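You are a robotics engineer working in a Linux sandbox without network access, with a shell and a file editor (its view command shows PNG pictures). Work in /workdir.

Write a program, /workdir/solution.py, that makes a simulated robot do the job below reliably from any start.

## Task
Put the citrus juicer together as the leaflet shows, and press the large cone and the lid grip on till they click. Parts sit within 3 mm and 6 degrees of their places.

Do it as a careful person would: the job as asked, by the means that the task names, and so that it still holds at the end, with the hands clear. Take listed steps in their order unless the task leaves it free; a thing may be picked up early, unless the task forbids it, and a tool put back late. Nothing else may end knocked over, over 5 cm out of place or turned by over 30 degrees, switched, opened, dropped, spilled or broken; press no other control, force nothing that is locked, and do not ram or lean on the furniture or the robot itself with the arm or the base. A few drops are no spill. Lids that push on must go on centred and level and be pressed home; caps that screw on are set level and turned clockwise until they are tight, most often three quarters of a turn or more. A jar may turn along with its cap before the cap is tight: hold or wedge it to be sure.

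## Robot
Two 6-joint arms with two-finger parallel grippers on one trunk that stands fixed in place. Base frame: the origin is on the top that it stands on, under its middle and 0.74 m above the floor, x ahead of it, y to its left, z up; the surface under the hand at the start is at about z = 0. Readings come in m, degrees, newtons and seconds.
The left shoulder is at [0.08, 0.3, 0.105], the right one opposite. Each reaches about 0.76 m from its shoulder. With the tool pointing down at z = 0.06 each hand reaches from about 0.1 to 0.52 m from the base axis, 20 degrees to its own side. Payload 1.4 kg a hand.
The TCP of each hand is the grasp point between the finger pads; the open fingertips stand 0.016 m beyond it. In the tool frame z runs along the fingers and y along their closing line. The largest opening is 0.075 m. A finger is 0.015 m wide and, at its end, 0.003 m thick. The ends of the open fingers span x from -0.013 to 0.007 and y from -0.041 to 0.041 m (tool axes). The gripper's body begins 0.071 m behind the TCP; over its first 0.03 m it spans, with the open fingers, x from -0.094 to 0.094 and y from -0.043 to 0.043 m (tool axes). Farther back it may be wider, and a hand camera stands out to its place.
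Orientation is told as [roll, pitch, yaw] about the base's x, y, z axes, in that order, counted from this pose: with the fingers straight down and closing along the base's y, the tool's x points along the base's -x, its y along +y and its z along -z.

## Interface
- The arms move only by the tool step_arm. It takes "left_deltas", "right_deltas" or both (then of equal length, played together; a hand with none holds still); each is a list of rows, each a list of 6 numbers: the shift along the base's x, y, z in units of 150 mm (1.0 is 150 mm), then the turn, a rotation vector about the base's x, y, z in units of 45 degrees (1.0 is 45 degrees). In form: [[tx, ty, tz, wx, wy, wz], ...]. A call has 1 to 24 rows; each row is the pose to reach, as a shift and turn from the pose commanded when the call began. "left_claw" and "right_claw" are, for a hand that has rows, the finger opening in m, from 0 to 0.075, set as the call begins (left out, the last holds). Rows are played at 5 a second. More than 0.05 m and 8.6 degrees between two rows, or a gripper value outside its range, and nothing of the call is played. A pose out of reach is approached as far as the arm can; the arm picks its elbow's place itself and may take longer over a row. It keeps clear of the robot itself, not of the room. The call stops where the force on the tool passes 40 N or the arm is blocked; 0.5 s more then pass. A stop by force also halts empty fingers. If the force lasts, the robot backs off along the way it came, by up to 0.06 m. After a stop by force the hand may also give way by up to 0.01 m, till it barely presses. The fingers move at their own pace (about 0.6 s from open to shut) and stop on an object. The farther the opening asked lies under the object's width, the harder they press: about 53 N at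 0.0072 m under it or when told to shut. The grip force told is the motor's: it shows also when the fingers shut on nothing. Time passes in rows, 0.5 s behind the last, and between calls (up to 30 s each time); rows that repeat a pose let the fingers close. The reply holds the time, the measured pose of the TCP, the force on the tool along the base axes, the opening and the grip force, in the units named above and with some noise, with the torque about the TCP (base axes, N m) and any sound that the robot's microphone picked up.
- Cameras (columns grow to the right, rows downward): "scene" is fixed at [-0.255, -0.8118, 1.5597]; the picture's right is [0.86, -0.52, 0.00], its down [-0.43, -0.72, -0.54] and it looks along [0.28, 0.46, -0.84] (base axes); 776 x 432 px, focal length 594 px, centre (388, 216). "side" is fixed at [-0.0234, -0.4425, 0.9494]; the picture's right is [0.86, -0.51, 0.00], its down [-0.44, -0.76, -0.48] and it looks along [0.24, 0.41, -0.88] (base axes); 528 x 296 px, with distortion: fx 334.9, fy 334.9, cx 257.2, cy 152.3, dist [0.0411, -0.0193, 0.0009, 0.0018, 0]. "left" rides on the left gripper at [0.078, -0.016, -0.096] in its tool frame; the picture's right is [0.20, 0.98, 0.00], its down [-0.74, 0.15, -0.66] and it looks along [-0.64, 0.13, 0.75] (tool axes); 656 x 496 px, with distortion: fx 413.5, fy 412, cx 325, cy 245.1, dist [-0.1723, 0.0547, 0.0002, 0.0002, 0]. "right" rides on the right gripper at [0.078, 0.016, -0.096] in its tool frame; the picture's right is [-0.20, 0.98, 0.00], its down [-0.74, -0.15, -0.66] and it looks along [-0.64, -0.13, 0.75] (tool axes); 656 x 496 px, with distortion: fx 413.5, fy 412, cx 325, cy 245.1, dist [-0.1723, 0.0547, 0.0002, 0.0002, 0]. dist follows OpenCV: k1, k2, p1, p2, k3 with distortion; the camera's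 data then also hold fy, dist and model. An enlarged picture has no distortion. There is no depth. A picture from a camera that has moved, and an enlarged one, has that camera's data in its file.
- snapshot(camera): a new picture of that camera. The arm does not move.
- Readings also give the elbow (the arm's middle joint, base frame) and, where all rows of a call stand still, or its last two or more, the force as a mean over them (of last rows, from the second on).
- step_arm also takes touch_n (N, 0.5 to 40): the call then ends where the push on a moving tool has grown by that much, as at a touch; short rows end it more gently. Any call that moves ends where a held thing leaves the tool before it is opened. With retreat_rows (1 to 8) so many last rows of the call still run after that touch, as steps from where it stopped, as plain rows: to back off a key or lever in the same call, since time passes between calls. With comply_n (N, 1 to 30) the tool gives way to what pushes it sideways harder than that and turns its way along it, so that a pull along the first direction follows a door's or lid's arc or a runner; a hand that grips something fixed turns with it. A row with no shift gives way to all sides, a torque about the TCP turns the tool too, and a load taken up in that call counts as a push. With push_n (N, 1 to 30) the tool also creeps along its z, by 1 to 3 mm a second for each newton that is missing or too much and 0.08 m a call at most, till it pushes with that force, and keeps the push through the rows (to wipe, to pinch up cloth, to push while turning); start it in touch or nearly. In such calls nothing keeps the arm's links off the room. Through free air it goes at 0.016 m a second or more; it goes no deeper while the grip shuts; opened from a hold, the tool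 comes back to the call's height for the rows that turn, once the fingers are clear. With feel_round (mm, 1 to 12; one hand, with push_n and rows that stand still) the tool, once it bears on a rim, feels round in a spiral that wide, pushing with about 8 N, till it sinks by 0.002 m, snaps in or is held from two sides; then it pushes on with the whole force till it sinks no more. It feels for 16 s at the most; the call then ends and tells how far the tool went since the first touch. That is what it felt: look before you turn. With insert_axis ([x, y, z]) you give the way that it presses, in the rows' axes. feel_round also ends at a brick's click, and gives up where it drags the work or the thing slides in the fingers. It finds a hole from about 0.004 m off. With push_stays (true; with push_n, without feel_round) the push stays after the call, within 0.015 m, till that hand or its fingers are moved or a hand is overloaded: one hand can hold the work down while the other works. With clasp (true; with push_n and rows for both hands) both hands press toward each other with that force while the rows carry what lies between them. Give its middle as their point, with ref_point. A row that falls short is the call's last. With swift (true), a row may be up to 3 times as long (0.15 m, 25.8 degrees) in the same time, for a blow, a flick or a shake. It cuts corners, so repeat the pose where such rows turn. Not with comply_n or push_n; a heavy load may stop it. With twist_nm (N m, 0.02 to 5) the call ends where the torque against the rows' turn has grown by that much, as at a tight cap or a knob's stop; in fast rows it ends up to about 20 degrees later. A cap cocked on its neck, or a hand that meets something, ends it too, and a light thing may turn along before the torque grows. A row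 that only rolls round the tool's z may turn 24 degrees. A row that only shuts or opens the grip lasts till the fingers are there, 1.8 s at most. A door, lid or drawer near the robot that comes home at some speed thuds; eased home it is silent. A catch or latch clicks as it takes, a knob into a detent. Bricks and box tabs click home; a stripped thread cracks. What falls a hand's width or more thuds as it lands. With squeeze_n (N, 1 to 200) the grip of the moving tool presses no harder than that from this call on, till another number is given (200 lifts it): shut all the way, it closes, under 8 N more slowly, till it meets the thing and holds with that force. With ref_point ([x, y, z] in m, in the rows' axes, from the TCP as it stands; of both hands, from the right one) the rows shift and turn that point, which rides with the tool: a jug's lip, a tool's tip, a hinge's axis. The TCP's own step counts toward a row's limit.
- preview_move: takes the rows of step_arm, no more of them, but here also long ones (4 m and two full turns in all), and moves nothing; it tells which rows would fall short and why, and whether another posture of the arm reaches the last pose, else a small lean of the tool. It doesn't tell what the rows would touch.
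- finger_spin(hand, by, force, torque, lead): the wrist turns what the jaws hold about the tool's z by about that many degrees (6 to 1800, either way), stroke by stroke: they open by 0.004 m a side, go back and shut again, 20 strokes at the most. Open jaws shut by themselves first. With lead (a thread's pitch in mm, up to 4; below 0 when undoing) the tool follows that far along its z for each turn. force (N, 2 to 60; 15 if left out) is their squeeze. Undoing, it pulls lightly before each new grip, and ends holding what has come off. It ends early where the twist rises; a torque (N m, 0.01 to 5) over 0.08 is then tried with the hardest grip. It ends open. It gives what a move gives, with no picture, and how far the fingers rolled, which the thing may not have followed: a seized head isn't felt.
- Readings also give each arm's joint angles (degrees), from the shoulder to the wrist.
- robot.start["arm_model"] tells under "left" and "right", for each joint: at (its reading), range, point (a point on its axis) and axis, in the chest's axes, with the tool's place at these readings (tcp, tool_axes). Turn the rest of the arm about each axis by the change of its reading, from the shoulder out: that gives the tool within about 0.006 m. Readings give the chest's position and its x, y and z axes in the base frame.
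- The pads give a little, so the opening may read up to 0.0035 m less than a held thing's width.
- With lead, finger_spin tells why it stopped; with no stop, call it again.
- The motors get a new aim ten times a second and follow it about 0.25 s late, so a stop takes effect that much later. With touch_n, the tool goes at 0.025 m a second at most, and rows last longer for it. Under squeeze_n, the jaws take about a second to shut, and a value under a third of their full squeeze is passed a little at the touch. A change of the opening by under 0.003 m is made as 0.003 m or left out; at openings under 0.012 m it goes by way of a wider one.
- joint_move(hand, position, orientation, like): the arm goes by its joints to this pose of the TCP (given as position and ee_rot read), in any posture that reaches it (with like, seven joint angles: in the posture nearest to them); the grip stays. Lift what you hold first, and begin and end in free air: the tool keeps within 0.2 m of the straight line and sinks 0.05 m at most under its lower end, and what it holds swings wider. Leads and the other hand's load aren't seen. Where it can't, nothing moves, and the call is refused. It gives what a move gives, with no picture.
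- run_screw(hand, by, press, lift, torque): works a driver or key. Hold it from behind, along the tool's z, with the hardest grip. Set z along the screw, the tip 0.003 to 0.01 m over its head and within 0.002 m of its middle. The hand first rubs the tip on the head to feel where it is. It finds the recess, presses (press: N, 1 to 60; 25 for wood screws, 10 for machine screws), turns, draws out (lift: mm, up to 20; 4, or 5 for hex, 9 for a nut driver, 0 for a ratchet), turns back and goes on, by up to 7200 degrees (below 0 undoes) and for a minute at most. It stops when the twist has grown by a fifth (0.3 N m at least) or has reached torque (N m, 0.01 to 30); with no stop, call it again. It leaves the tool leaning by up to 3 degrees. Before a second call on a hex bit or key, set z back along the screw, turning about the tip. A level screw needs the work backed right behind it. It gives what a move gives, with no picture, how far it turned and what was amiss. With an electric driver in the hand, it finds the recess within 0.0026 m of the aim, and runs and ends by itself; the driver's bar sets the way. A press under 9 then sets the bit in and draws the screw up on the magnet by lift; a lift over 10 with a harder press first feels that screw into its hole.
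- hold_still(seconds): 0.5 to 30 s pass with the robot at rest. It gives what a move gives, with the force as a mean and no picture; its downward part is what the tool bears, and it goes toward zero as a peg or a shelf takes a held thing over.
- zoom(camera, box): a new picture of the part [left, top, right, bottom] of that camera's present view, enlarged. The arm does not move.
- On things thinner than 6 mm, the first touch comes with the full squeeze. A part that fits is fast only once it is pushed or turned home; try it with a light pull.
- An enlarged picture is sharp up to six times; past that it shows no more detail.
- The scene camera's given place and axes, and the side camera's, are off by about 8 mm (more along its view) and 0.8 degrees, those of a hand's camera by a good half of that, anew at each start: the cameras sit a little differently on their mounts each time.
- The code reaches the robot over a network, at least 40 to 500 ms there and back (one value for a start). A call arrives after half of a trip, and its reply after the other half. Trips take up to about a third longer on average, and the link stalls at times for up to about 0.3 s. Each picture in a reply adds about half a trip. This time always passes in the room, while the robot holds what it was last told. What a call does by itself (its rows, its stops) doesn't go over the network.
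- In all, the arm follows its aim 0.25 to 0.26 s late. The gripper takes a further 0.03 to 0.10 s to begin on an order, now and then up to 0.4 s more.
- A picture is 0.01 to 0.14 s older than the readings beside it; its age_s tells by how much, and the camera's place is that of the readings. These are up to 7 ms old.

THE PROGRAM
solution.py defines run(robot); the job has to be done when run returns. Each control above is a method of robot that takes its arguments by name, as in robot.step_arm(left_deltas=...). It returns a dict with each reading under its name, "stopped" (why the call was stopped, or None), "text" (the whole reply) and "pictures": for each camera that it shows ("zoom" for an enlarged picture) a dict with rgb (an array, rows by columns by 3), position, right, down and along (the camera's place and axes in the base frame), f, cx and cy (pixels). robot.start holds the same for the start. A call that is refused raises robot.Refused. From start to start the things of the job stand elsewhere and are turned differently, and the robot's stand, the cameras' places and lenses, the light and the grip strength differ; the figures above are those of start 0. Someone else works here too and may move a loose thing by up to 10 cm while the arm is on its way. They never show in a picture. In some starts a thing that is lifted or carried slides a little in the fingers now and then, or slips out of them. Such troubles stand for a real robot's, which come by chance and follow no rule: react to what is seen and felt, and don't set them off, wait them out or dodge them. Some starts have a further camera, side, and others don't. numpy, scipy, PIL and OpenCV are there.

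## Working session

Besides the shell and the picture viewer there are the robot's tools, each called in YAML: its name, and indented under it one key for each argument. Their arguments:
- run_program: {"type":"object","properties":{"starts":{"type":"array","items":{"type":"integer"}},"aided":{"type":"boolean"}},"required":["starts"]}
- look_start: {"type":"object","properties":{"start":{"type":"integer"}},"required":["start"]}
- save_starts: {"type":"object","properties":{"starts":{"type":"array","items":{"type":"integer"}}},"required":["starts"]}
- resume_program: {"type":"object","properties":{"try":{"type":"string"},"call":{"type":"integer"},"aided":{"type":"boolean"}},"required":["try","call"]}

Start 0 reads:
t: 0.0
left_position: [0.3975, 0.2942, 0.114]
left_ee_rot: [-0.7, 0.6, 0.2]
left_wrist_force: [0.0, 0.1, -0.1]
left_torque: [-0.03, 0.02, -0.03]
left_grip_width: 0.075
left_grasp_force: 0.1
left_joint angles: [0.5, 25.1, 0.0, 76.4, 79.1, 89.2, 0.7]
left_elbow: [0.1919, 0.2989, 0.344]
right_position: [0.3986, -0.2942, 0.1221]
right_ee_rot: [0.8, 1.1, 0.6]
right_wrist_force: [0.5, -0.3, 0.5]
right_torque: [0.04, 0.06, -0.01]
right_grip_width: 0.075
right_grasp_force: 0.0
right_joint angles: [0.6, 26.0, 0.0, 73.5, 81.6, 89.2, 0.0]
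right_elbow: [0.1958, -0.2989, 0.3419]
chest position: [0.0001, -0.0001, 0.1051]
chest axes: [[1.0, 0.0, 0.0], [0.0, 1.0, 0.0], [0.0, 0.0, 1.0]]
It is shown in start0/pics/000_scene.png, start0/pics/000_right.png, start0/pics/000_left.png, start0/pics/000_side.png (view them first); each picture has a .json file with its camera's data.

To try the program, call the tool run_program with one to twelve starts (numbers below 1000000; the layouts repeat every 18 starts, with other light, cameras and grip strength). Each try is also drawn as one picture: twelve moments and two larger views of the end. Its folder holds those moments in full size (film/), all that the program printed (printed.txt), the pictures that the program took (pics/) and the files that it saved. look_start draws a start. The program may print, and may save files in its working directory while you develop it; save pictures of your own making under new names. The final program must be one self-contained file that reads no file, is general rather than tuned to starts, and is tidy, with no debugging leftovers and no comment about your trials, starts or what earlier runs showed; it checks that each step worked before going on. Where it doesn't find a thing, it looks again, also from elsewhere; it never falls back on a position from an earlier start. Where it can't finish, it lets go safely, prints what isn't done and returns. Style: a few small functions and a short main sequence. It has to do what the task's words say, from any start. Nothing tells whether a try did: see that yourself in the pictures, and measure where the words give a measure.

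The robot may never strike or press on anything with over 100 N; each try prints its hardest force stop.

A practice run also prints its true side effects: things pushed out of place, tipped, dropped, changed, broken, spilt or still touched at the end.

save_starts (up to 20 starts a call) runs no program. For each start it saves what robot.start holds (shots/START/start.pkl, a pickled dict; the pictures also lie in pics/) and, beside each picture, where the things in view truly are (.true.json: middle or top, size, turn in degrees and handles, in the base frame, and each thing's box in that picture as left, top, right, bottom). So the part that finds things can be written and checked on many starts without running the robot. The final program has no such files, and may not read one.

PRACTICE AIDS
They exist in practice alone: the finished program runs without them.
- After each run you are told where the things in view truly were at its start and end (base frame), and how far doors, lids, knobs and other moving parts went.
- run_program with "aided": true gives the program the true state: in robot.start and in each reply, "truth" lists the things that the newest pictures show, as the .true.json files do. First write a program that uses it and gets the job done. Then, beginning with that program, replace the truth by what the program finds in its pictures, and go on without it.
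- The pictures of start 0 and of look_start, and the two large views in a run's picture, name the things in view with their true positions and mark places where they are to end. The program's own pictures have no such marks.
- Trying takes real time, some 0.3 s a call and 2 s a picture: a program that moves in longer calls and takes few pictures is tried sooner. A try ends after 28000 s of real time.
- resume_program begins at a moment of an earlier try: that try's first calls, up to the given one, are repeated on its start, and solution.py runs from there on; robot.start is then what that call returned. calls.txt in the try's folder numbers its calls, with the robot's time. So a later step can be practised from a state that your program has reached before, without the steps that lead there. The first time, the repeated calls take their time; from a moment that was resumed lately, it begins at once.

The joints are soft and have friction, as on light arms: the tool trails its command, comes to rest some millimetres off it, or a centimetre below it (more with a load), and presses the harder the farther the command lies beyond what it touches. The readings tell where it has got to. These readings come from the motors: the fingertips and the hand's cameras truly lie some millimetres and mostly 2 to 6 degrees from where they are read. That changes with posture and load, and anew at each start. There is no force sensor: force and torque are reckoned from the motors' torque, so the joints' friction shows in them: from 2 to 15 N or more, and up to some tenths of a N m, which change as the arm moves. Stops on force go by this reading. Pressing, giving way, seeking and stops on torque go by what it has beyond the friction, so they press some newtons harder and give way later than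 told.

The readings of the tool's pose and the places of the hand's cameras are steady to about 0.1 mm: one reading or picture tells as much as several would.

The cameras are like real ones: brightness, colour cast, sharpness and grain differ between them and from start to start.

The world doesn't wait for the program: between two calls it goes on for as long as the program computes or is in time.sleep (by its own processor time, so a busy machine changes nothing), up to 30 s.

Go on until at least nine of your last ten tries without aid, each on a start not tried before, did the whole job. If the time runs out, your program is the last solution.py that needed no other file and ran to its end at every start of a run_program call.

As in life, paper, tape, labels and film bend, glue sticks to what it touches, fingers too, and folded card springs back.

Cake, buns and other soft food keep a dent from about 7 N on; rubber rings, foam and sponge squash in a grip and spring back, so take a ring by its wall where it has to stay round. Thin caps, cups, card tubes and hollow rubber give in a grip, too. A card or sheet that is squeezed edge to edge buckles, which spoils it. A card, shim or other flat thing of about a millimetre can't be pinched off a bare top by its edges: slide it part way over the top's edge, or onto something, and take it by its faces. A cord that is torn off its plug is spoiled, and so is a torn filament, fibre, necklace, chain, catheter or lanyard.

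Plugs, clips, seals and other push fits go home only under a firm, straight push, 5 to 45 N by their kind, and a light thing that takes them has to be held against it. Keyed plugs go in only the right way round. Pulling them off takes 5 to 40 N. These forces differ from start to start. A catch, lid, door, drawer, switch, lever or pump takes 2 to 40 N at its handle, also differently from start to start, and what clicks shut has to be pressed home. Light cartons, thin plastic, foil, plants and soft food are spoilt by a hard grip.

```bash
cd /workdir; ls -laR . | head -60; for f in start0/pics/*.json; do echo $f; cat $f; echo; done; nproc; free -g; python3 -V
```

```text
.:
total 16
drwxr-xr-x  4 agent agent 4096 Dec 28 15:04 .
drwxr-xr-x 22 root  root  4096 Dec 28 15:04 ..
drwxr-xr-x  2 agent agent 4096 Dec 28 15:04 pics
drwxr-xr-x  3 agent agent 4096 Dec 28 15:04 start0

./pics:
total 8
drwxr-xr-x 2 agent agent 4096 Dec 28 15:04 .
drwxr-xr-x 4 agent agent 4096 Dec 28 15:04 ..

./start0:
total 12
drwxr-xr-x 3 agent agent 4096 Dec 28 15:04 .
drwxr-xr-x 4 agent agent 4096 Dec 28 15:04 ..
drwxr-xr-x 2 agent agent 4096 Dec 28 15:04 pics

./start0/pics:
total 1656
drwxr-xr-x 2 agent agent   4096 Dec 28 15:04 .
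drwxr-xr-x 3 agent agent   4096 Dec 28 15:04 ..
-rw-r--r-- 1 agent agent    277 Jan  1  1970 000_left.json
-rw-r--r-- 1 agent agent 471049 Jan  1  1970 000_left.png
-rw-r--r-- 1 agent agent    276 Jan  1  1970 000_right.json
-rw-r--r-- 1 agent agent 416322 Jan  1  1970 000_right.png
-rw-r--r-- 1 agent agent    196 Jan  1  1970 000_scene.json
-rw-r--r-- 1 agent agent 483347 Jan  1  1970 000_scene.png
-rw-r--r-- 1 agent agent    276 Jan  1  1970 000_side.json
-rw-r--r-- 1 agent agent 288990 Jan  1  1970 000_side.png
start0/pics/000_left.json
{"position": [0.3208, 0.2796, 0.2121], "right": [-0.2078, 0.9781, -0.0123], "down": [0.7444, 0.1663, 0.6467], "along": [0.6346, 0.1252, -0.7627], "f": 413.5, "cx": 325.0, "cy": 245.1, "fy": 412.0, "dist": [-0.1723, 0.0547, 0.0002, 0.0002, 0], "model": "radial", "age_s": 0.049}
start0/pics/000_right.json
{"position": [0.3215, -0.2797, 0.2196], "right": [0.1921, 0.9813, 0.008], "down": [0.7518, -0.1524, 0.6415], "along": [0.6308, -0.1172, -0.767], "f": 413.5, "cx": 325.0, "cy": 245.1, "fy": 412.0, "dist": [-0.1723, 0.0547, 0.0002, 0.0002, 0], "model": "radial", "age_s": 0.028}
start0/pics/000_scene.json
{"position": [-0.255, -0.8118, 1.5597], "right": [0.856, -0.5169, 0.0], "down": [-0.4345, -0.7196, -0.5417], "along": [0.28, 0.4637, -0.8406], "f": 593.5, "cx": 388.0, "cy": 216.0, "age_s": 0.042}
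start0/pics/000_side.json
{"position": [-0.0234, -0.4425, 0.9494], "right": [0.8627, -0.5058, 0.0], "down": [-0.4446, -0.7583, -0.4768], "along": [0.2412, 0.4113, -0.879], "f": 334.9, "cx": 257.2, "cy": 152.3, "fy": 334.9, "dist": [0.0411, -0.0193, 0.0009, 0.0018, 0], "model": "radial", "age_s": 0.04}
2
               total        used        free      shared  buff/cache   available
Mem:               3           0           3           0           0           3
Swap:              0           0           0
Python 3.13.15
```

View /workdir/start0/pics/000_scene.png

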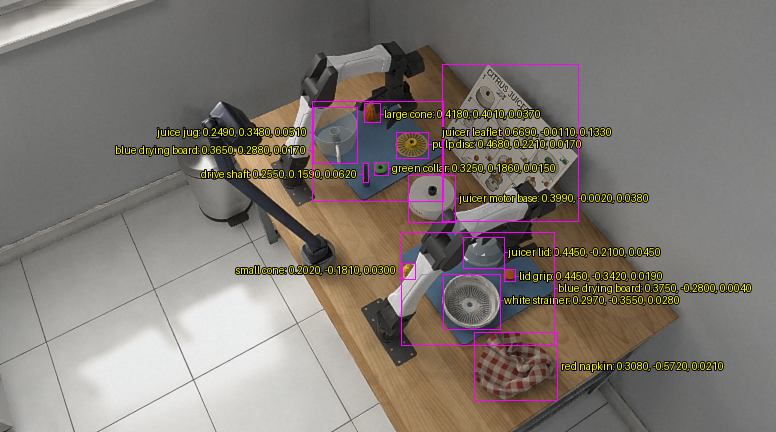

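View /workdir/start0/pics/000_right.png

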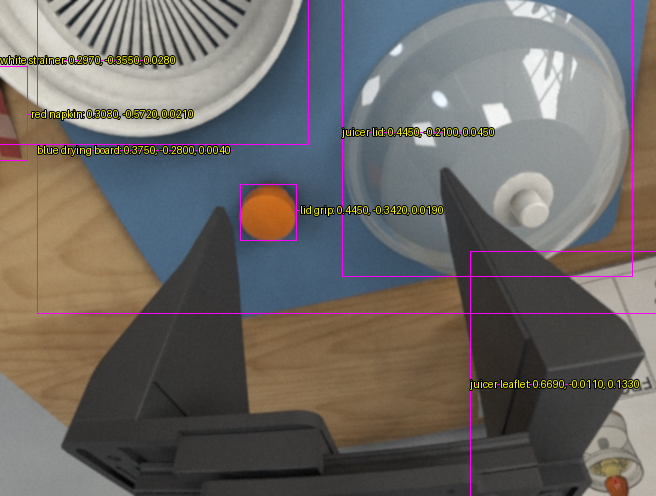

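View /workdir/start0/pics/000_left.png

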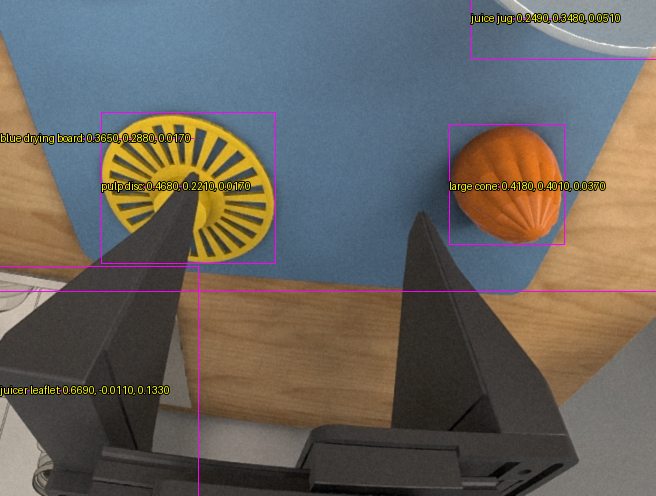

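View /workdir/start0/pics/000_side.png

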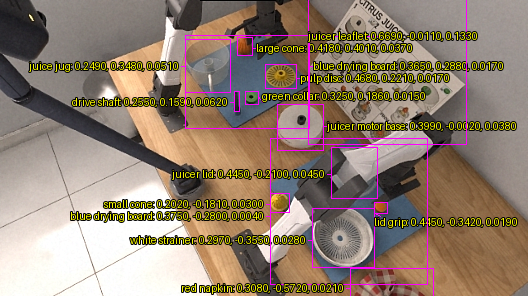

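save_starts:
  starts: [0,1,2,3,4,5,6,7,8,9,10,11,12,13,14,15,16,17]

```text
shots/0: start.pkl, pics/000_scene.true.json, pics/000_right.true.json, pics/000_left.true.json, pics/000_side.true.json
shots/1: start.pkl, pics/000_scene.true.json, pics/000_right.true.json, pics/000_left.true.json, pics/000_side.true.json
shots/2: start.pkl, pics/000_scene.true.json, pics/000_right.true.json, pics/000_left.true.json, pics/000_side.true.json
shots/3: start.pkl, pics/000_scene.true.json, pics/000_right.true.json, pics/000_left.true.json, pics/000_side.true.json
shots/4: start.pkl, pics/000_scene.true.json, pics/000_right.true.json, pics/000_left.true.json, pics/000_side.true.json
shots/5: start.pkl, pics/000_scene.true.json, pics/000_right.true.json, pics/000_left.true.json, pics/000_side.true.json
shots/6: start.pkl, pics/000_scene.true.json, pics/000_right.true.json, pics/000_left.true.json, pics/000_side.true.json
shots/7: start.pkl, pics/000_scene.true.json, pics/000_right.true.json, pics/000_left.true.json, pics/000_side.true.json
shots/8: start.pkl, pics/000_scene.true.json, pics/000_right.true.json, pics/000_left.true.json, pics/000_side.true.json
shots/9: start.pkl, pics/000_scene.true.json, pics/000_right.true.json, pics/000_left.true.json, pics/000_side.true.json
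shots/10: start.pkl, pics/000_scene.true.json, pics/000_right.true.json, pics/000_left.true.json, pics/000_side.true.json
shots/11: start.pkl, pics/000_scene.true.json, pics/000_right.true.json, pics/000_left.true.json, pics/000_side.true.json
shots/12: start.pkl, pics/000_scene.true.json, pics/000_right.true.json, pics/000_left.true.json, pics/000_side.true.json
shots/13: start.pkl, pics/000_scene.true.json, pics/000_right.true.json, pics/000_left.true.json, pics/000_side.true.json
shots/14: start.pkl, pics/000_scene.true.json, pics/000_right.true.json, pics/000_left.true.json, pics/000_side.true.json
shots/15: start.pkl, pics/000_scene.true.json, pics/000_right.true.json, pics/000_left.true.json, pics/000_side.true.json
shots/16: start.pkl, pics/000_scene.true.json, pics/000_right.true.json, pics/000_left.true.json, pics/000_side.true.json
shots/17: start.pkl, pics/000_scene.true.json, pics/000_right.true.json, pics/000_left.true.json, pics/000_side.true.json
```

```bash
cd /workdir; ls; ls -R shots | head -30; cat shots/0/pics/*scene.true.json
```

```text
pics
shots
start0
shots:
0
1
10
11
12
13
14
15
16
17
2
3
4
5
6
7
8
9

shots/0:
pics
start.pkl

shots/0/pics:
000_left.json
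000_left.png
000_left.true.json
000_right.json
000_right.png
{"time_s": 0.0, "things": [{"name": "juicer motor base", "centre": [0.399, -0.002, 0.038], "size": [0.15, 0.15, 0.075], "yaw": -80.0, "tilt": 0, "foot_top_z": [0.0, 0.075], "box": [408, 175, 455, 222]}, {"name": "drive shaft", "centre": [0.255, 0.159, 0.062], "size": [0.012, 0.014, 0.108], "yaw": -85.0, "tilt": 0, "foot_top_z": [0.008, 0.116], "box": [363, 163, 368, 182]}, {"name": "juice jug", "centre": [0.249, 0.348, 0.051], "size": [0.191, 0.153, 0.085], "yaw": -111.0, "tilt": 0, "foot_top_z": [0.008, 0.093], "box": [313, 107, 357, 163]}, {"name": "green collar", "centre": [0.325, 0.186, 0.015], "size": [0.045, 0.045, 0.013], "yaw": 65.0, "tilt": 0, "foot_top_z": [0.008, 0.021], "box": [374, 162, 388, 175]}, {"name": "white strainer", "centre": [0.297, -0.355, 0.028], "size": [0.159, 0.159, 0.04], "yaw": -90.0, "tilt": 0, "foot_top_z": [0.008, 0.048], "box": [443, 274, 500, 329]}, {"name": "pulp disc", "centre": [0.468, 0.221, 0.017], "size": [0.108, 0.108, 0.017], "yaw": 10.0, "tilt": 0, "foot_top_z": [0.008, 0.025], "box": [396, 132, 428, 158]}, {"name": "small cone", "centre": [0.202, -0.181, 0.03], "size": [0.055, 0.055, 0.046], "yaw": 148.0, "tilt": 16, "foot_top_z": [-0.003, 0.062], "box": [402, 263, 415, 279]}, {"name": "juicer lid", "centre": [0.445, -0.21, 0.045], "size": [0.167, 0.167, 0.074], "yaw": -90.0, "tilt": 0, "foot_top_z": [0.008, 0.082], "box": [463, 237, 504, 268]}, {"name": "large cone", "centre": [0.418, 0.401, 0.037], "size": [0.059, 0.059, 0.058], "yaw": -66.0, "tilt": 0, "foot_top_z": [0.008, 0.066], "box": [364, 103, 380, 122]}, {"name": "lid grip", "centre": [0.445, -0.342, 0.019], "size": [0.033, 0.033, 0.022], "yaw": -15.0, "tilt": 0, "foot_top_z": [0.008, 0.03], "box": [504, 269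, 515, 281]}, {"name": "blue drying board", "centre": [0.365, 0.288, 0.017], "size": [0.33, 0.33, 0.033], "yaw": -85.0, "tilt": 0, "foot_top_z": [0.0, 0.033], "box": [312, 101, 443, 201]}, {"name": "blue drying board", "centre": [0.375, -0.28, 0.004], "size": [0.33, 0.33, 0.008], "yaw": -90.0, "tilt": 0, "foot_top_z": [0.0, 0.008], "box": [401, 232, 554, 345]}, {"name": "red napkin", "centre": [0.308, -0.572, 0.021], "corners": [[0.221, -0.618, 0.003], [0.377, -0.642, 0.004], [0.371, -0.49, 0.001], [0.191, -0.524, 0.009]], "top_z": 0.061, "own_corners": [[0.313, -0.552, 0.001], [0.404, -0.596, 0.002], [0.371, -0.49, 0.001], [0.207, -0.534, 0.001]], "lies_open": 0.33, "box": [474, 332, 557, 400]}, {"name": "juicer leaflet", "centre": [0.669, -0.011, 0.133], "size": [0.42, 0.193, 0.265], "yaw": -90.0, "tilt": 0, "foot_top_z": [0.0, 0.265], "box": [442, 64, 578, 221]}]}
```

```bash
cd /workdir; python3 -c "
import json,pickle,glob
for s in range(18):
    T={}
    for f in glob.glob(f'shots/{s}/pics/*.true.json'):
        for t in json.load(open(f))['things']:
            T[(t['name'],tuple(t.get('centre',t.get('top',[0]))))]=t
    print('---',s)
    for k,t in sorted(T.items()):
        print('  ',t['name'],t.get('centre'),t.get('size'),t.get('yaw'),t.get('tilt'),t.get('foot_top_z'))
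" | head -100
python3 -c "
import pickle
d=pickle.load(open('/workdir/shots/0/start.pkl','rb'))
for k,v in d.items():
    if k!='pictures': print(k,':',v)
for k,v in d['pictures'].items(): print(k,{a:(b if a!='rgb' else b.shape) for a,b in v.items()})
"
```

```text
--- 0
   blue drying board [0.365, 0.288, 0.017] [0.33, 0.33, 0.033] -85.0 0 [0.0, 0.033]
   blue drying board [0.375, -0.28, 0.004] [0.33, 0.33, 0.008] -90.0 0 [0.0, 0.008]
   drive shaft [0.255, 0.159, 0.062] [0.012, 0.014, 0.108] -85.0 0 [0.008, 0.116]
   green collar [0.325, 0.186, 0.015] [0.045, 0.045, 0.013] 65.0 0 [0.008, 0.021]
   juice jug [0.249, 0.348, 0.051] [0.191, 0.153, 0.085] -111.0 0 [0.008, 0.093]
   juicer leaflet [0.669, -0.011, 0.133] [0.42, 0.193, 0.265] -90.0 0 [0.0, 0.265]
   juicer lid [0.445, -0.21, 0.045] [0.167, 0.167, 0.074] -90.0 0 [0.008, 0.082]
   juicer motor base [0.399, -0.002, 0.038] [0.15, 0.15, 0.075] -80.0 0 [0.0, 0.075]
   large cone [0.418, 0.401, 0.037] [0.059, 0.059, 0.058] -66.0 0 [0.008, 0.066]
   lid grip [0.445, -0.342, 0.019] [0.033, 0.033, 0.022] -15.0 0 [0.008, 0.03]
   pulp disc [0.468, 0.221, 0.017] [0.108, 0.108, 0.017] 10.0 0 [0.008, 0.025]
   red napkin [0.308, -0.572, 0.021] None None None None
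   small cone [0.202, -0.181, 0.03] [0.055, 0.055, 0.046] 148.0 16 [-0.003, 0.062]
   white strainer [0.297, -0.355, 0.028] [0.159, 0.159, 0.04] -90.0 0 [0.008, 0.048]
--- 1
   blue drying board [0.371, -0.266, 0.004] [0.33, 0.33, 0.008] -90.0 0 [0.0, 0.008]
   blue drying board [0.372, 0.292, 0.017] [0.33, 0.33, 0.033] -89.0 0 [0.0, 0.033]
   drive shaft [0.254, 0.17, 0.062] [0.012, 0.014, 0.108] -89.0 0 [0.008, 0.116]
   green collar [0.336, 0.231, 0.015] [0.045, 0.045, 0.013] 12.0 0 [0.008, 0.021]
   juice jug [0.247, 0.408, 0.051] [0.191, 0.153, 0.085] -62.0 0 [0.008, 0.093]
   juicer leaflet [0.665, -0.033, 0.133] [0.42, 0.193, 0.265] -93.0 0 [0.0, 0.265]
   juicer lid [0.44, -0.196, 0.045] [0.167, 0.167, 0.074] -90.0 0 [0.008, 0.082]
   juicer motor base [0.395, 0.005, 0.038] [0.15, 0.15, 0.075] -96.0 0 [0.0, 0.075]
   large cone [0.415, 0.349, 0.037] [0.059, 0.059, 0.058] -130.0 0 [0.008, 0.066]
   lid grip [0.528, -0.453, 0.016] [0.033, 0.033, 0.022] 1.0 90 [-0.007, 0.039]
   pulp disc [0.439, 0.161, 0.017] [0.108, 0.108, 0.017] 177.0 0 [0.008, 0.025]
   red napkin [0.308, -0.572, 0.021] None None None None
   small cone [0.216, -0.173, 0.031] [0.055, 0.055, 0.046] -147.0 0 [0.008, 0.054]
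   white strainer [0.293, -0.342, 0.028] [0.159, 0.159, 0.04] -90.0 0 [0.008, 0.048]
--- 2
   blue drying board [0.369, 0.294, 0.017] [0.33, 0.33, 0.033] -91.0 0 [0.0, 0.033]
   blue drying board [0.375, -0.28, 0.004] [0.33, 0.33, 0.008] -90.0 0 [0.0, 0.008]
   drive shaft [0.247, 0.176, 0.062] [0.012, 0.014, 0.108] -91.0 0 [0.008, 0.116]
   green collar [0.331, 0.25, 0.015] [0.045, 0.045, 0.013] -131.0 0 [0.008, 0.021]
   juice jug [0.239, 0.431, 0.051] [0.191, 0.153, 0.085] -145.0 0 [0.008, 0.093]
   juicer leaflet [0.672, 0.073, 0.133] [0.42, 0.193, 0.265] -91.0 0 [0.0, 0.265]
   juicer lid [0.445, -0.21, 0.045] [0.167, 0.167, 0.074] -90.0 0 [0.008, 0.082]
   juicer motor base [0.341, 0.015, 0.038] [0.15, 0.15, 0.075] -10.0 0 [0.0, 0.075]
   large cone [0.434, 0.392, 0.037] [0.059, 0.059, 0.058] 112.0 0 [0.008, 0.066]
   lid grip [0.486, -0.334, 0.019] [0.033, 0.033, 0.022] -73.0 0 [0.008, 0.03]
   pulp disc [0.462, 0.183, 0.017] [0.108, 0.108, 0.017] 7.0 0 [0.008, 0.025]
   red napkin [0.308, -0.572, 0.021] None None None None
   small cone [0.101, -0.123, 0.023] [0.055, 0.055, 0.046] 151.0 0 [0.0, 0.046]
   white strainer [0.297, -0.355, 0.028] [0.159, 0.159, 0.04] -90.0 0 [0.008, 0.048]
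--- 3
   blue drying board [0.307, -0.336, 0.004] [0.33, 0.33, 0.008] -91.0 0 [0.0, 0.008]
   blue drying board [0.308, 0.252, 0.017] [0.33, 0.33, 0.033] -94.0 0 [0.0, 0.033]
   drive shaft [0.18, 0.141, 0.062] [0.012, 0.014, 0.108] -94.0 0 [0.008, 0.116]
   green collar [0.275, 0.19, 0.015] [0.045, 0.045, 0.013] -138.0 0 [0.008, 0.021]
   juice jug [0.24, 0.361, 0.051] [0.191, 0.153, 0.085] -16.0 0 [0.008, 0.093]
   juicer leaflet [0.612, -0.014, 0.133] [0.42, 0.193, 0.265] -89.0 0 [0.0, 0.265]
   juicer lid [0.379, -0.268, 0.045] [0.167, 0.167, 0.074] -91.0 0 [0.008, 0.082]
   juicer motor base [0.332, -0.038, 0.038] [0.15, 0.15, 0.075] -100.0 0 [0.0, 0.075]
   large cone [0.495, 0.325, 0.034] [0.059, 0.059, 0.058] 78.0 12 [-0.001, 0.07]
   lid grip [0.437, -0.414, 0.019] [0.033, 0.033, 0.022] 98.0 0 [0.008, 0.03]
   pulp disc [0.384, 0.167, 0.017] [0.108, 0.108, 0.017] 83.0 0 [0.008, 0.025]
   red napkin [0.258, -0.622, 0.021] None None None None
   small cone [0.15, -0.197, 0.031] [0.055, 0.055, 0.046] -19.0 0 [0.008, 0.054]
   white strainer [0.228, -0.41, 0.028] [0.159, 0.159, 0.04] -91.0 0 [0.008, 0.048]
--- 4
   blue drying board [0.36, 0.277, 0.017] [0.33, 0.33, 0.033] -93.0 0 [0.0, 0.033]
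   blue drying board [0.375, -0.28, 0.004] [0.33, 0.33, 0.008] -90.0 0 [0.0, 0.008]
   drive shaft [0.233, 0.163, 0.062] [0.012, 0.014, 0.108] -93.0 0 [0.008, 0.116]
   green collar [0.316, 0.2, 0.015] [0.045, 0.045, 0.013] 11.0 0 [0.008, 0.021]
   juice jug [0.269, 0.397, 0.051] [0.191, 0.153, 0.085] -24.0 0 [0.008, 0.093]
   juicer leaflet [0.653, -0.013, 0.133] [0.42, 0.193, 0.265] -90.0 0 [0.0, 0.265]
   juicer lid [0.445, -0.21, 0.045] [0.167, 0.167, 0.074] -90.0 0 [0.008, 0.082]
   juicer motor base [0.364, -0.011, 0.038] [0.15, 0.15, 0.075] -85.0 0 [0.0, 0.075]
   large cone [0.504, 0.304, 0.037] [0.059, 0.059, 0.058] 8.0 0 [0.008, 0.066]
   lid grip [0.554, -0.381, 0.015] [0.033, 0.033, 0.022] 113.0 21 [-0.003, 0.032]
   pulp disc [0.445, 0.182, 0.017] [0.108, 0.108, 0.017] -93.0 0 [0.008, 0.025]
   red napkin [0.308, -0.572, 0.021] None None None None
   small cone [0.192, -0.147, 0.028] [0.055, 0.055, 0.046] -143.0 11 [-0.002, 0.058]
   white strainer [0.297, -0.355, 0.028] [0.159, 0.159, 0.04] -90.0 0 [0.008, 0.048]
--- 5
   blue drying board [0.364, -0.261, 0.004] [0.33, 0.33, 0.008] -89.0 0 [0.0, 0.008]
   blue drying board [0.375, 0.28, 0.017] [0.33, 0.33, 0.033] -90.0 0 [0.0, 0.033]
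   drive shaft [0.255, 0.16, 0.062] [0.012, 0.014, 0.108] -90.0 0 [0.008, 0.116]
   green collar [0.345, 0.137, 0.015] [0.045, 0.045, 0.013] 111.0 0 [0.008, 0.021]
   juice jug [0.249, 0.368, 0.051] [0.191, 0.153, 0.085] 121.0 0 [0.008, 0.093]
   juicer leaflet [0.669, 0.004, 0.133] [0.42, 0.193, 0.265] -88.0 0 [0.0, 0.265]
   juicer lid [0.432, -0.19, 0.045] [0.167, 0.167, 0.074] -89.0 0 [0.008, 0.082]
   juicer motor base [0.409, 0.009, 0.038] [0.15, 0.15, 0.075] 179.0 0 [0.0, 0.075]
   large cone [0.558, 0.294, 0.034] [0.059, 0.059, 0.058] 105.0 11 [-0.001, 0.069]
   lid grip [0.448, -0.466, 0.011] [0.033, 0.033, 0.022] 165.0 180 [0.0, 0.022]
   pulp disc [0.465, 0.19, 0.017] [0.108, 0.108, 0.017] -90.0 0 [0.008, 0.025]
   red napkin [0.308, -0.572, 0.021] None None None None
   small cone [0.148, -0.134, 0.023] [0.055, 0.055, 0.046] 88.0 0 [0.0, 0.046]
   white strainer [0.287, -0.338, 0.028] [0.159, 0.159, 0.04] -89.0 0 [0.008, 0.048]
--- 6
   blue drying board [0.359, -0.135, 0.004] [0.33, 0.33, 0.008] -89.0 0 [0.0, 0.008]
   blue drying board [0.367, 0.404, 0.017] [0.33, 0.33, 0.033] -91.0 0 [0.0, 0.033]
   drive shaft [0.245, 0.286, 0.062] [0.012, 0.014, 0.108] -91.0 0 [0.008, 0.116]
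   green collar [0.315, 0.337, 0.015] [0.045, 0.045, 0.013] -104.0 0 [0.008, 0.021]
   juice jug [0.222, 0.498, 0.051] [0.191, 0.153, 0.085] 36.0 0 [0.008, 0.093]
   juicer leaflet [0.655, 0.132, 0.133] [0.42, 0.193, 0.265] -92.0 0 [0.0, 0.265]
   juicer lid [0.428, -0.064, 0.045] [0.167, 0.167, 0.074] -89.0 0 [0.008, 0.082]
   juicer motor base [0.411, 0.145, 0.038] [0.15, 0.15, 0.075] -90.0 0 [0.0, 0.075]
   large cone [0.507, 0.451, 0.037] [0.059, 0.059, 0.058] 133.0 0 [0.008, 0.066]
stopped : None
text : t: 0.0
left_position: [0.3975, 0.2942, 0.114]
left_ee_rot: [-0.7, 0.6, 0.2]
left_wrist_force: [0.0, 0.1, -0.1]
left_torque: [-0.03, 0.02, -0.03]
left_grip_width: 0.075
left_grasp_force: 0.1
left_joint angles: [0.5, 25.1, 0.0, 76.4, 79.1, 89.2, 0.7]
left_elbow: [0.1919, 0.2989, 0.344]
right_position: [0.3986, -0.2942, 0.1221]
right_ee_rot: [0.8, 1.1, 0.6]
right_wrist_force: [0.5, -0.3, 0.5]
right_torque: [0.04, 0.06, -0.01]
right_grip_width: 0.075
right_grasp_force: 0.0
right_joint angles: [0.6, 26.0, 0.0, 73.5, 81.6, 89.2, 0.0]
right_elbow: [0.1958, -0.2989, 0.3419]
chest position: [0.0001, -0.0001, 0.1051]
chest axes: [[1.0, 0.0, 0.0], [0.0, 1.0, 0.0], [0.0, 0.0, 1.0]]
t : 0.0
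left_position : [0.3975, 0.2942, 0.114]
left_ee_rot : [-0.7, 0.6, 0.2]
left_wrist_force : [0.0, 0.1, -0.1]
left_torque : [-0.03, 0.02, -0.03]
left_grip_width : 0.075
left_grasp_force : 0.1
left_joint angles : [0.5, 25.1, 0.0, 76.4, 79.1, 89.2, 0.7]
left_elbow : [0.1919, 0.2989, 0.344]
right_position : [0.3986, -0.2942, 0.1221]
right_ee_rot : [0.8, 1.1, 0.6]
right_wrist_force : [0.5, -0.3, 0.5]
right_torque : [0.04, 0.06, -0.01]
right_grip_width : 0.075
right_grasp_force : 0.0
right_joint angles : [0.6, 26.0, 0.0, 73.5, 81.6, 89.2, 0.0]
right_elbow : [0.1958, -0.2989, 0.3419]
chest position : [0.0001, -0.0001, 0.1051]
chest axes : [[1.0, 0.0, 0.0], [0.0, 1.0, 0.0], [0.0, 0.0, 1.0]]
arm_model : {'left': {'at': [0.51, 25.13, 0.0, 76.41, 79.1, 89.24, 0.74], 'range': [[-148.0, 173.0], [-88.0, 118.0], [0.0, 0.0], [2.0, 175.0], [-88.0, 88.0], [2.0, 178.0], [-118.0, 118.0]], 'point': [[0.06, 0.3, -0.0409], [0.08, 0.2998, 0.0], [0.08, 0.2998, 0.0], [0.1921, 0.2988, 0.239], [0.4441, 0.2966, 0.2488], [0.4828, 0.2962, 0.1744], [0.4429, 0.2961, 0.1395]], 'axis': [[0.0, 0.0, -1.0], [0.0089, 1.0, 0.0], [0.0, 0.0, 0.0], [0.0089, 1.0, 0.0], [0.0089, 1.0, 0.0], [0.9999, -0.0089, -0.0111], [0.0112, 0.0131, 0.9999]], 'slides': [False, False, False, False, False, False, False], 'tcp': [0.3975, 0.2942, 0.009], 'tool_axes': [[-0.9999, -0.004, 0.0112], [-0.0042, 0.9999, -0.0131], [-0.0112, -0.0131, -0.9999]]}, 'right': {'at': [0.58, 25.97, 0.0, 73.46, 81.64, 89.25, -0.03], 'range': [[-148.0, 173.0], [-88.0, 118.0], [0.0, 0.0], [2.0, 175.0], [-88.0, 88.0], [2.0, 178.0], [-118.0, 118.0]], 'point': [[0.06, -0.3, -0.0409], [0.08, -0.2998, 0.0], [0.08, -0.2998, 0.0], [0.1956, -0.2986, 0.2374], [0.4471, -0.2961, 0.2564], [0.4852, -0.2957, 0.1817], [0.4451, -0.2956, 0.1471]], 'axis': [[0.0, 0.0, 1.0],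 [-0.0101, 1.0, 0.0], [0.0, 0.0, 0.0], [-0.0101, 1.0, 0.0], [-0.0101, 1.0, 0.0], [-0.9998, -0.0101, 0.0187], [-0.0188, 0.013, -0.9997]], 'slides': [False, False, False, False, False, False, False], 'tcp': [0.3986, -0.2944, 0.017], 'tool_axes': [[-0.9998, -0.0106, 0.0187], [-0.0103, 0.9999, 0.0132], [-0.0188, 0.013, -0.9997]]}}
scene {'position': array([-0.255 , -0.8118,  1.5597]), 'right': array([ 0.856 , -0.5169,  0.    ]), 'down': array([-0.4345, -0.7196, -0.5417]), 'along': array([ 0.28  ,  0.4637, -0.8406]), 'f': 593.5, 'cx': 388.0, 'cy': 216.0, 'age_s': 0.042, 'rgb': (432, 776, 3)}
right {'position': array([ 0.3215, -0.2797,  0.2196]), 'right': array([0.1921, 0.9813, 0.008 ]), 'down': array([ 0.7518, -0.1524,  0.6415]), 'along': array([ 0.6308, -0.1172, -0.767 ]), 'f': 413.5, 'cx': 325.0, 'cy': 245.1, 'fy': 412.0, 'dist': array([-0.1723,  0.0547,  0.0002,  0.0002,  0.    ]), 'model': 'radial', 'age_s': 0.028, 'rgb': (496, 656, 3)}
left {'position': array([0.3208, 0.2796, 0.2121]), 'right': array([-0.2078,  0.9781, -0.0123]), 'down': array([0.7444, 0.1663, 0.6467]), 'along': array([ 0.6346,  0.1252, -0.7627]), 'f': 413.5, 'cx': 325.0, 'cy': 245.1, 'fy': 412.0, 'dist': array([-0.1723,  0.0547,  0.0002,  0.0002,  0.    ]), 'model': 'radial', 'age_s': 0.049, 'rgb': (496, 656, 3)}
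side {'position': array([-0.0234, -0.4425,  0.9494]), 'right': array([ 0.8627, -0.5058,  0.    ]), 'down': array([-0.4446, -0.7583, -0.4768]), 'along': array([ 0.2412,  0.4113, -0.879 ]), 'f': 334.9, 'cx': 257.2, 'cy': 152.3, 'fy': 334.9, 'dist': array([ 0.0411, -0.0193,  0.0009,  0.0018,  0.    ]), 'model': 'radial', 'age_s': 0.04, 'rgb': (296, 528, 3)}Traceback (most recent call last):
  File "<string>", line 10, in <module>
    print('  ',t['name'],t.get('centre'),t.get('size'),t.get('yaw'),t.get('tilt'),t.get('foot_top_z'))
    ~~~~~^^^^^^^^^^^^^^^^^^^^^^^^^^^^^^^^^^^^^^^^^^^^^^^^^^^^^^^^^^^^^^^^^^^^^^^^^^^^^^^^^^^^^^^^^^^^^
BrokenPipeError: [Errno 32] Broken pipe
```

```bash
cd /workdir; mkdir -p v; python3 -c "
import pickle,cv2,numpy as np
ims=[]
for s in range(18):
    d=pickle.load(open(f'shots/{s}/start.pkl','rb'))
    p=d['pictures']['scene']
    print(s,list(d['pictures']),p['rgb'].shape,p['position'],p['f'],p.get('dist'),d['pictures']['left']['rgb'].shape,d['pictures']['left']['f'],d['pictures']['side']['position'],d['left_position'],d['right_position'])
    ims.append(cv2.resize(p['rgb'],(640,356)))
for k in range(2):
    g=np.vstack([np.hstack(ims[k*9+r*3:k*9+r*3+3]) for r in range(3)])
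    cv2.imwrite(f'v/scenes{k}.png',g[...,::-1])
"
```

```text
0 ['scene', 'right', 'left', 'side'] (432, 776, 3) [-0.255  -0.8118  1.5597] 593.5 None (496, 656, 3) 413.5 [-0.0234 -0.4425  0.9494] [0.3975, 0.2942, 0.114] [0.3986, -0.2942, 0.1221]
1 ['scene', 'right', 'left', 'side'] (432, 776, 3) [-0.0252 -0.5232  1.0151] 583.1 None (496, 656, 3) 413.5 [-0.2046  0.6067  0.9107] [0.3977, 0.2943, 0.1142] [0.3988, -0.2946, 0.1219]
2 ['scene', 'right', 'left', 'side'] (432, 776, 3) [-0.3646 -0.4818  0.7762] 593.5 None (496, 656, 3) 413.5 [-0.3265  0.6339  0.7758] [0.3951, 0.294, 0.1162] [0.3981, -0.2953, 0.1222]
3 ['scene', 'right', 'left', 'side'] (432, 776, 3) [-0.2066 -0.5332  0.8687] 512.8 None (496, 656, 3) 413.5 [-0.2159  0.7926  1.117 ] [0.3975, 0.2939, 0.1159] [0.3984, -0.2951, 0.1227]
4 ['scene', 'right', 'left', 'side'] (432, 776, 3) [-0.2922 -0.4955  0.8435] 593.5 None (496, 656, 3) 413.5 [-0.6637  1.0053  1.3272] [0.3985, 0.2945, 0.1151] [0.3979, -0.2949, 0.1221]
5 ['scene', 'right', 'left', 'side'] (432, 776, 3) [-0.4343  0.709   1.1215] 593.5 None (496, 656, 3) 413.5 [ 0.6093 -0.914   1.1222] [0.3977, 0.2944, 0.1111] [0.3986, -0.2949, 0.1215]
6 ['scene', 'right', 'left', 'side'] (432, 776, 3) [-0.107  -0.2573  0.9455] 466.7 None (496, 656, 3) 413.5 [ 0.6708 -0.1992  0.9529] [0.3976, 0.2937, 0.1146] [0.3983, -0.2943, 0.1218]
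7 ['scene', 'right', 'left', 'side'] (432, 776, 3) [-1.0368 -1.2686  1.47  ] 593.5 None (496, 656, 3) 413.5 [-0.5217 -0.7405  0.9543] [0.3973, 0.2949, 0.1149] [0.3981, -0.2948, 0.1223]
8 ['scene', 'right', 'left', 'side'] (432, 776, 3) [ 0.562  -0.5153  0.9854] 385.4 None (496, 656, 3) 413.5 [-0.1003  0.3941  0.9853] [0.398, 0.294, 0.1048] [0.3982, -0.2945, 0.1217]
9 ['scene', 'right', 'left', 'side'] (432, 776, 3) [-0.5535 -0.7163  0.9282] 593.5 None (496, 656, 3) 413.5 [-1.0846 -1.2465  1.4249] [0.3992, 0.2947, 0.1144] [0.3985, -0.2946, 0.1221]
10 ['scene', 'right', 'left', 'side'] (432, 776, 3) [-0.2314 -0.5575  0.8334] 579.7 None (496, 656, 3) 413.5 [-0.4686 -0.8462  1.5134] [0.3977, 0.2944, 0.1128] [0.3983, -0.2947, 0.122]
11 ['scene', 'right', 'left', 'side'] (432, 776, 3) [-0.2964 -0.5079  0.7697] 593.5 None (496, 656, 3) 413.5 [-0.1761  0.8574  0.7691] [0.3978, 0.2937, 0.1142] [0.3978, -0.2946, 0.1221]
12 ['scene', 'right', 'left', 'side'] (432, 776, 3) [ 0.0549 -0.7386  1.2166] 593.5 None (496, 656, 3) 413.5 [-0.2862  0.8639  1.5367] [0.3981, 0.2938, 0.115] [0.3978, -0.2944, 0.1221]
13 ['scene', 'right', 'left', 'side'] (432, 776, 3) [-0.4006 -0.801   1.0866] 593.5 None (496, 656, 3) 413.5 [ 0.601  -0.634   0.8562] [0.3981, 0.2945, 0.1146] [0.398, -0.2949, 0.122]
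14 ['scene', 'right', 'left', 'side'] (432, 776, 3) [0.3062 1.0534 0.6954] 461.4 None (496, 656, 3) 413.5 [0.1049 0.3945 1.1456] [0.3973, 0.2944, 0.1151] [0.398, -0.2943, 0.1221]
15 ['scene', 'right', 'left', 'side'] (432, 776, 3) [-0.1225 -0.7336  1.2057] 593.5 None (496, 656, 3) 413.5 [ 0.6344 -0.4171  0.9352] [0.3978, 0.2937, 0.1271] [0.399, -0.2947, 0.127]
16 ['scene', 'right', 'left', 'side'] (432, 776, 3) [-0.4877 -0.521   1.0872] 593.5 None (496, 656, 3) 413.5 [-0.3787 -1.1459  1.1836] [0.3955, 0.2939, 0.1152] [0.3979, -0.2947, 0.122]
17 ['scene', 'right', 'left', 'side'] (432, 776, 3) [-0.4265 -0.8562  1.5093] 593.5 None (496, 656, 3) 413.5 [-0.1549 -0.4974  0.9074] [0.3979, 0.2941, 0.115] [0.3979, -0.2948, 0.1224]
```

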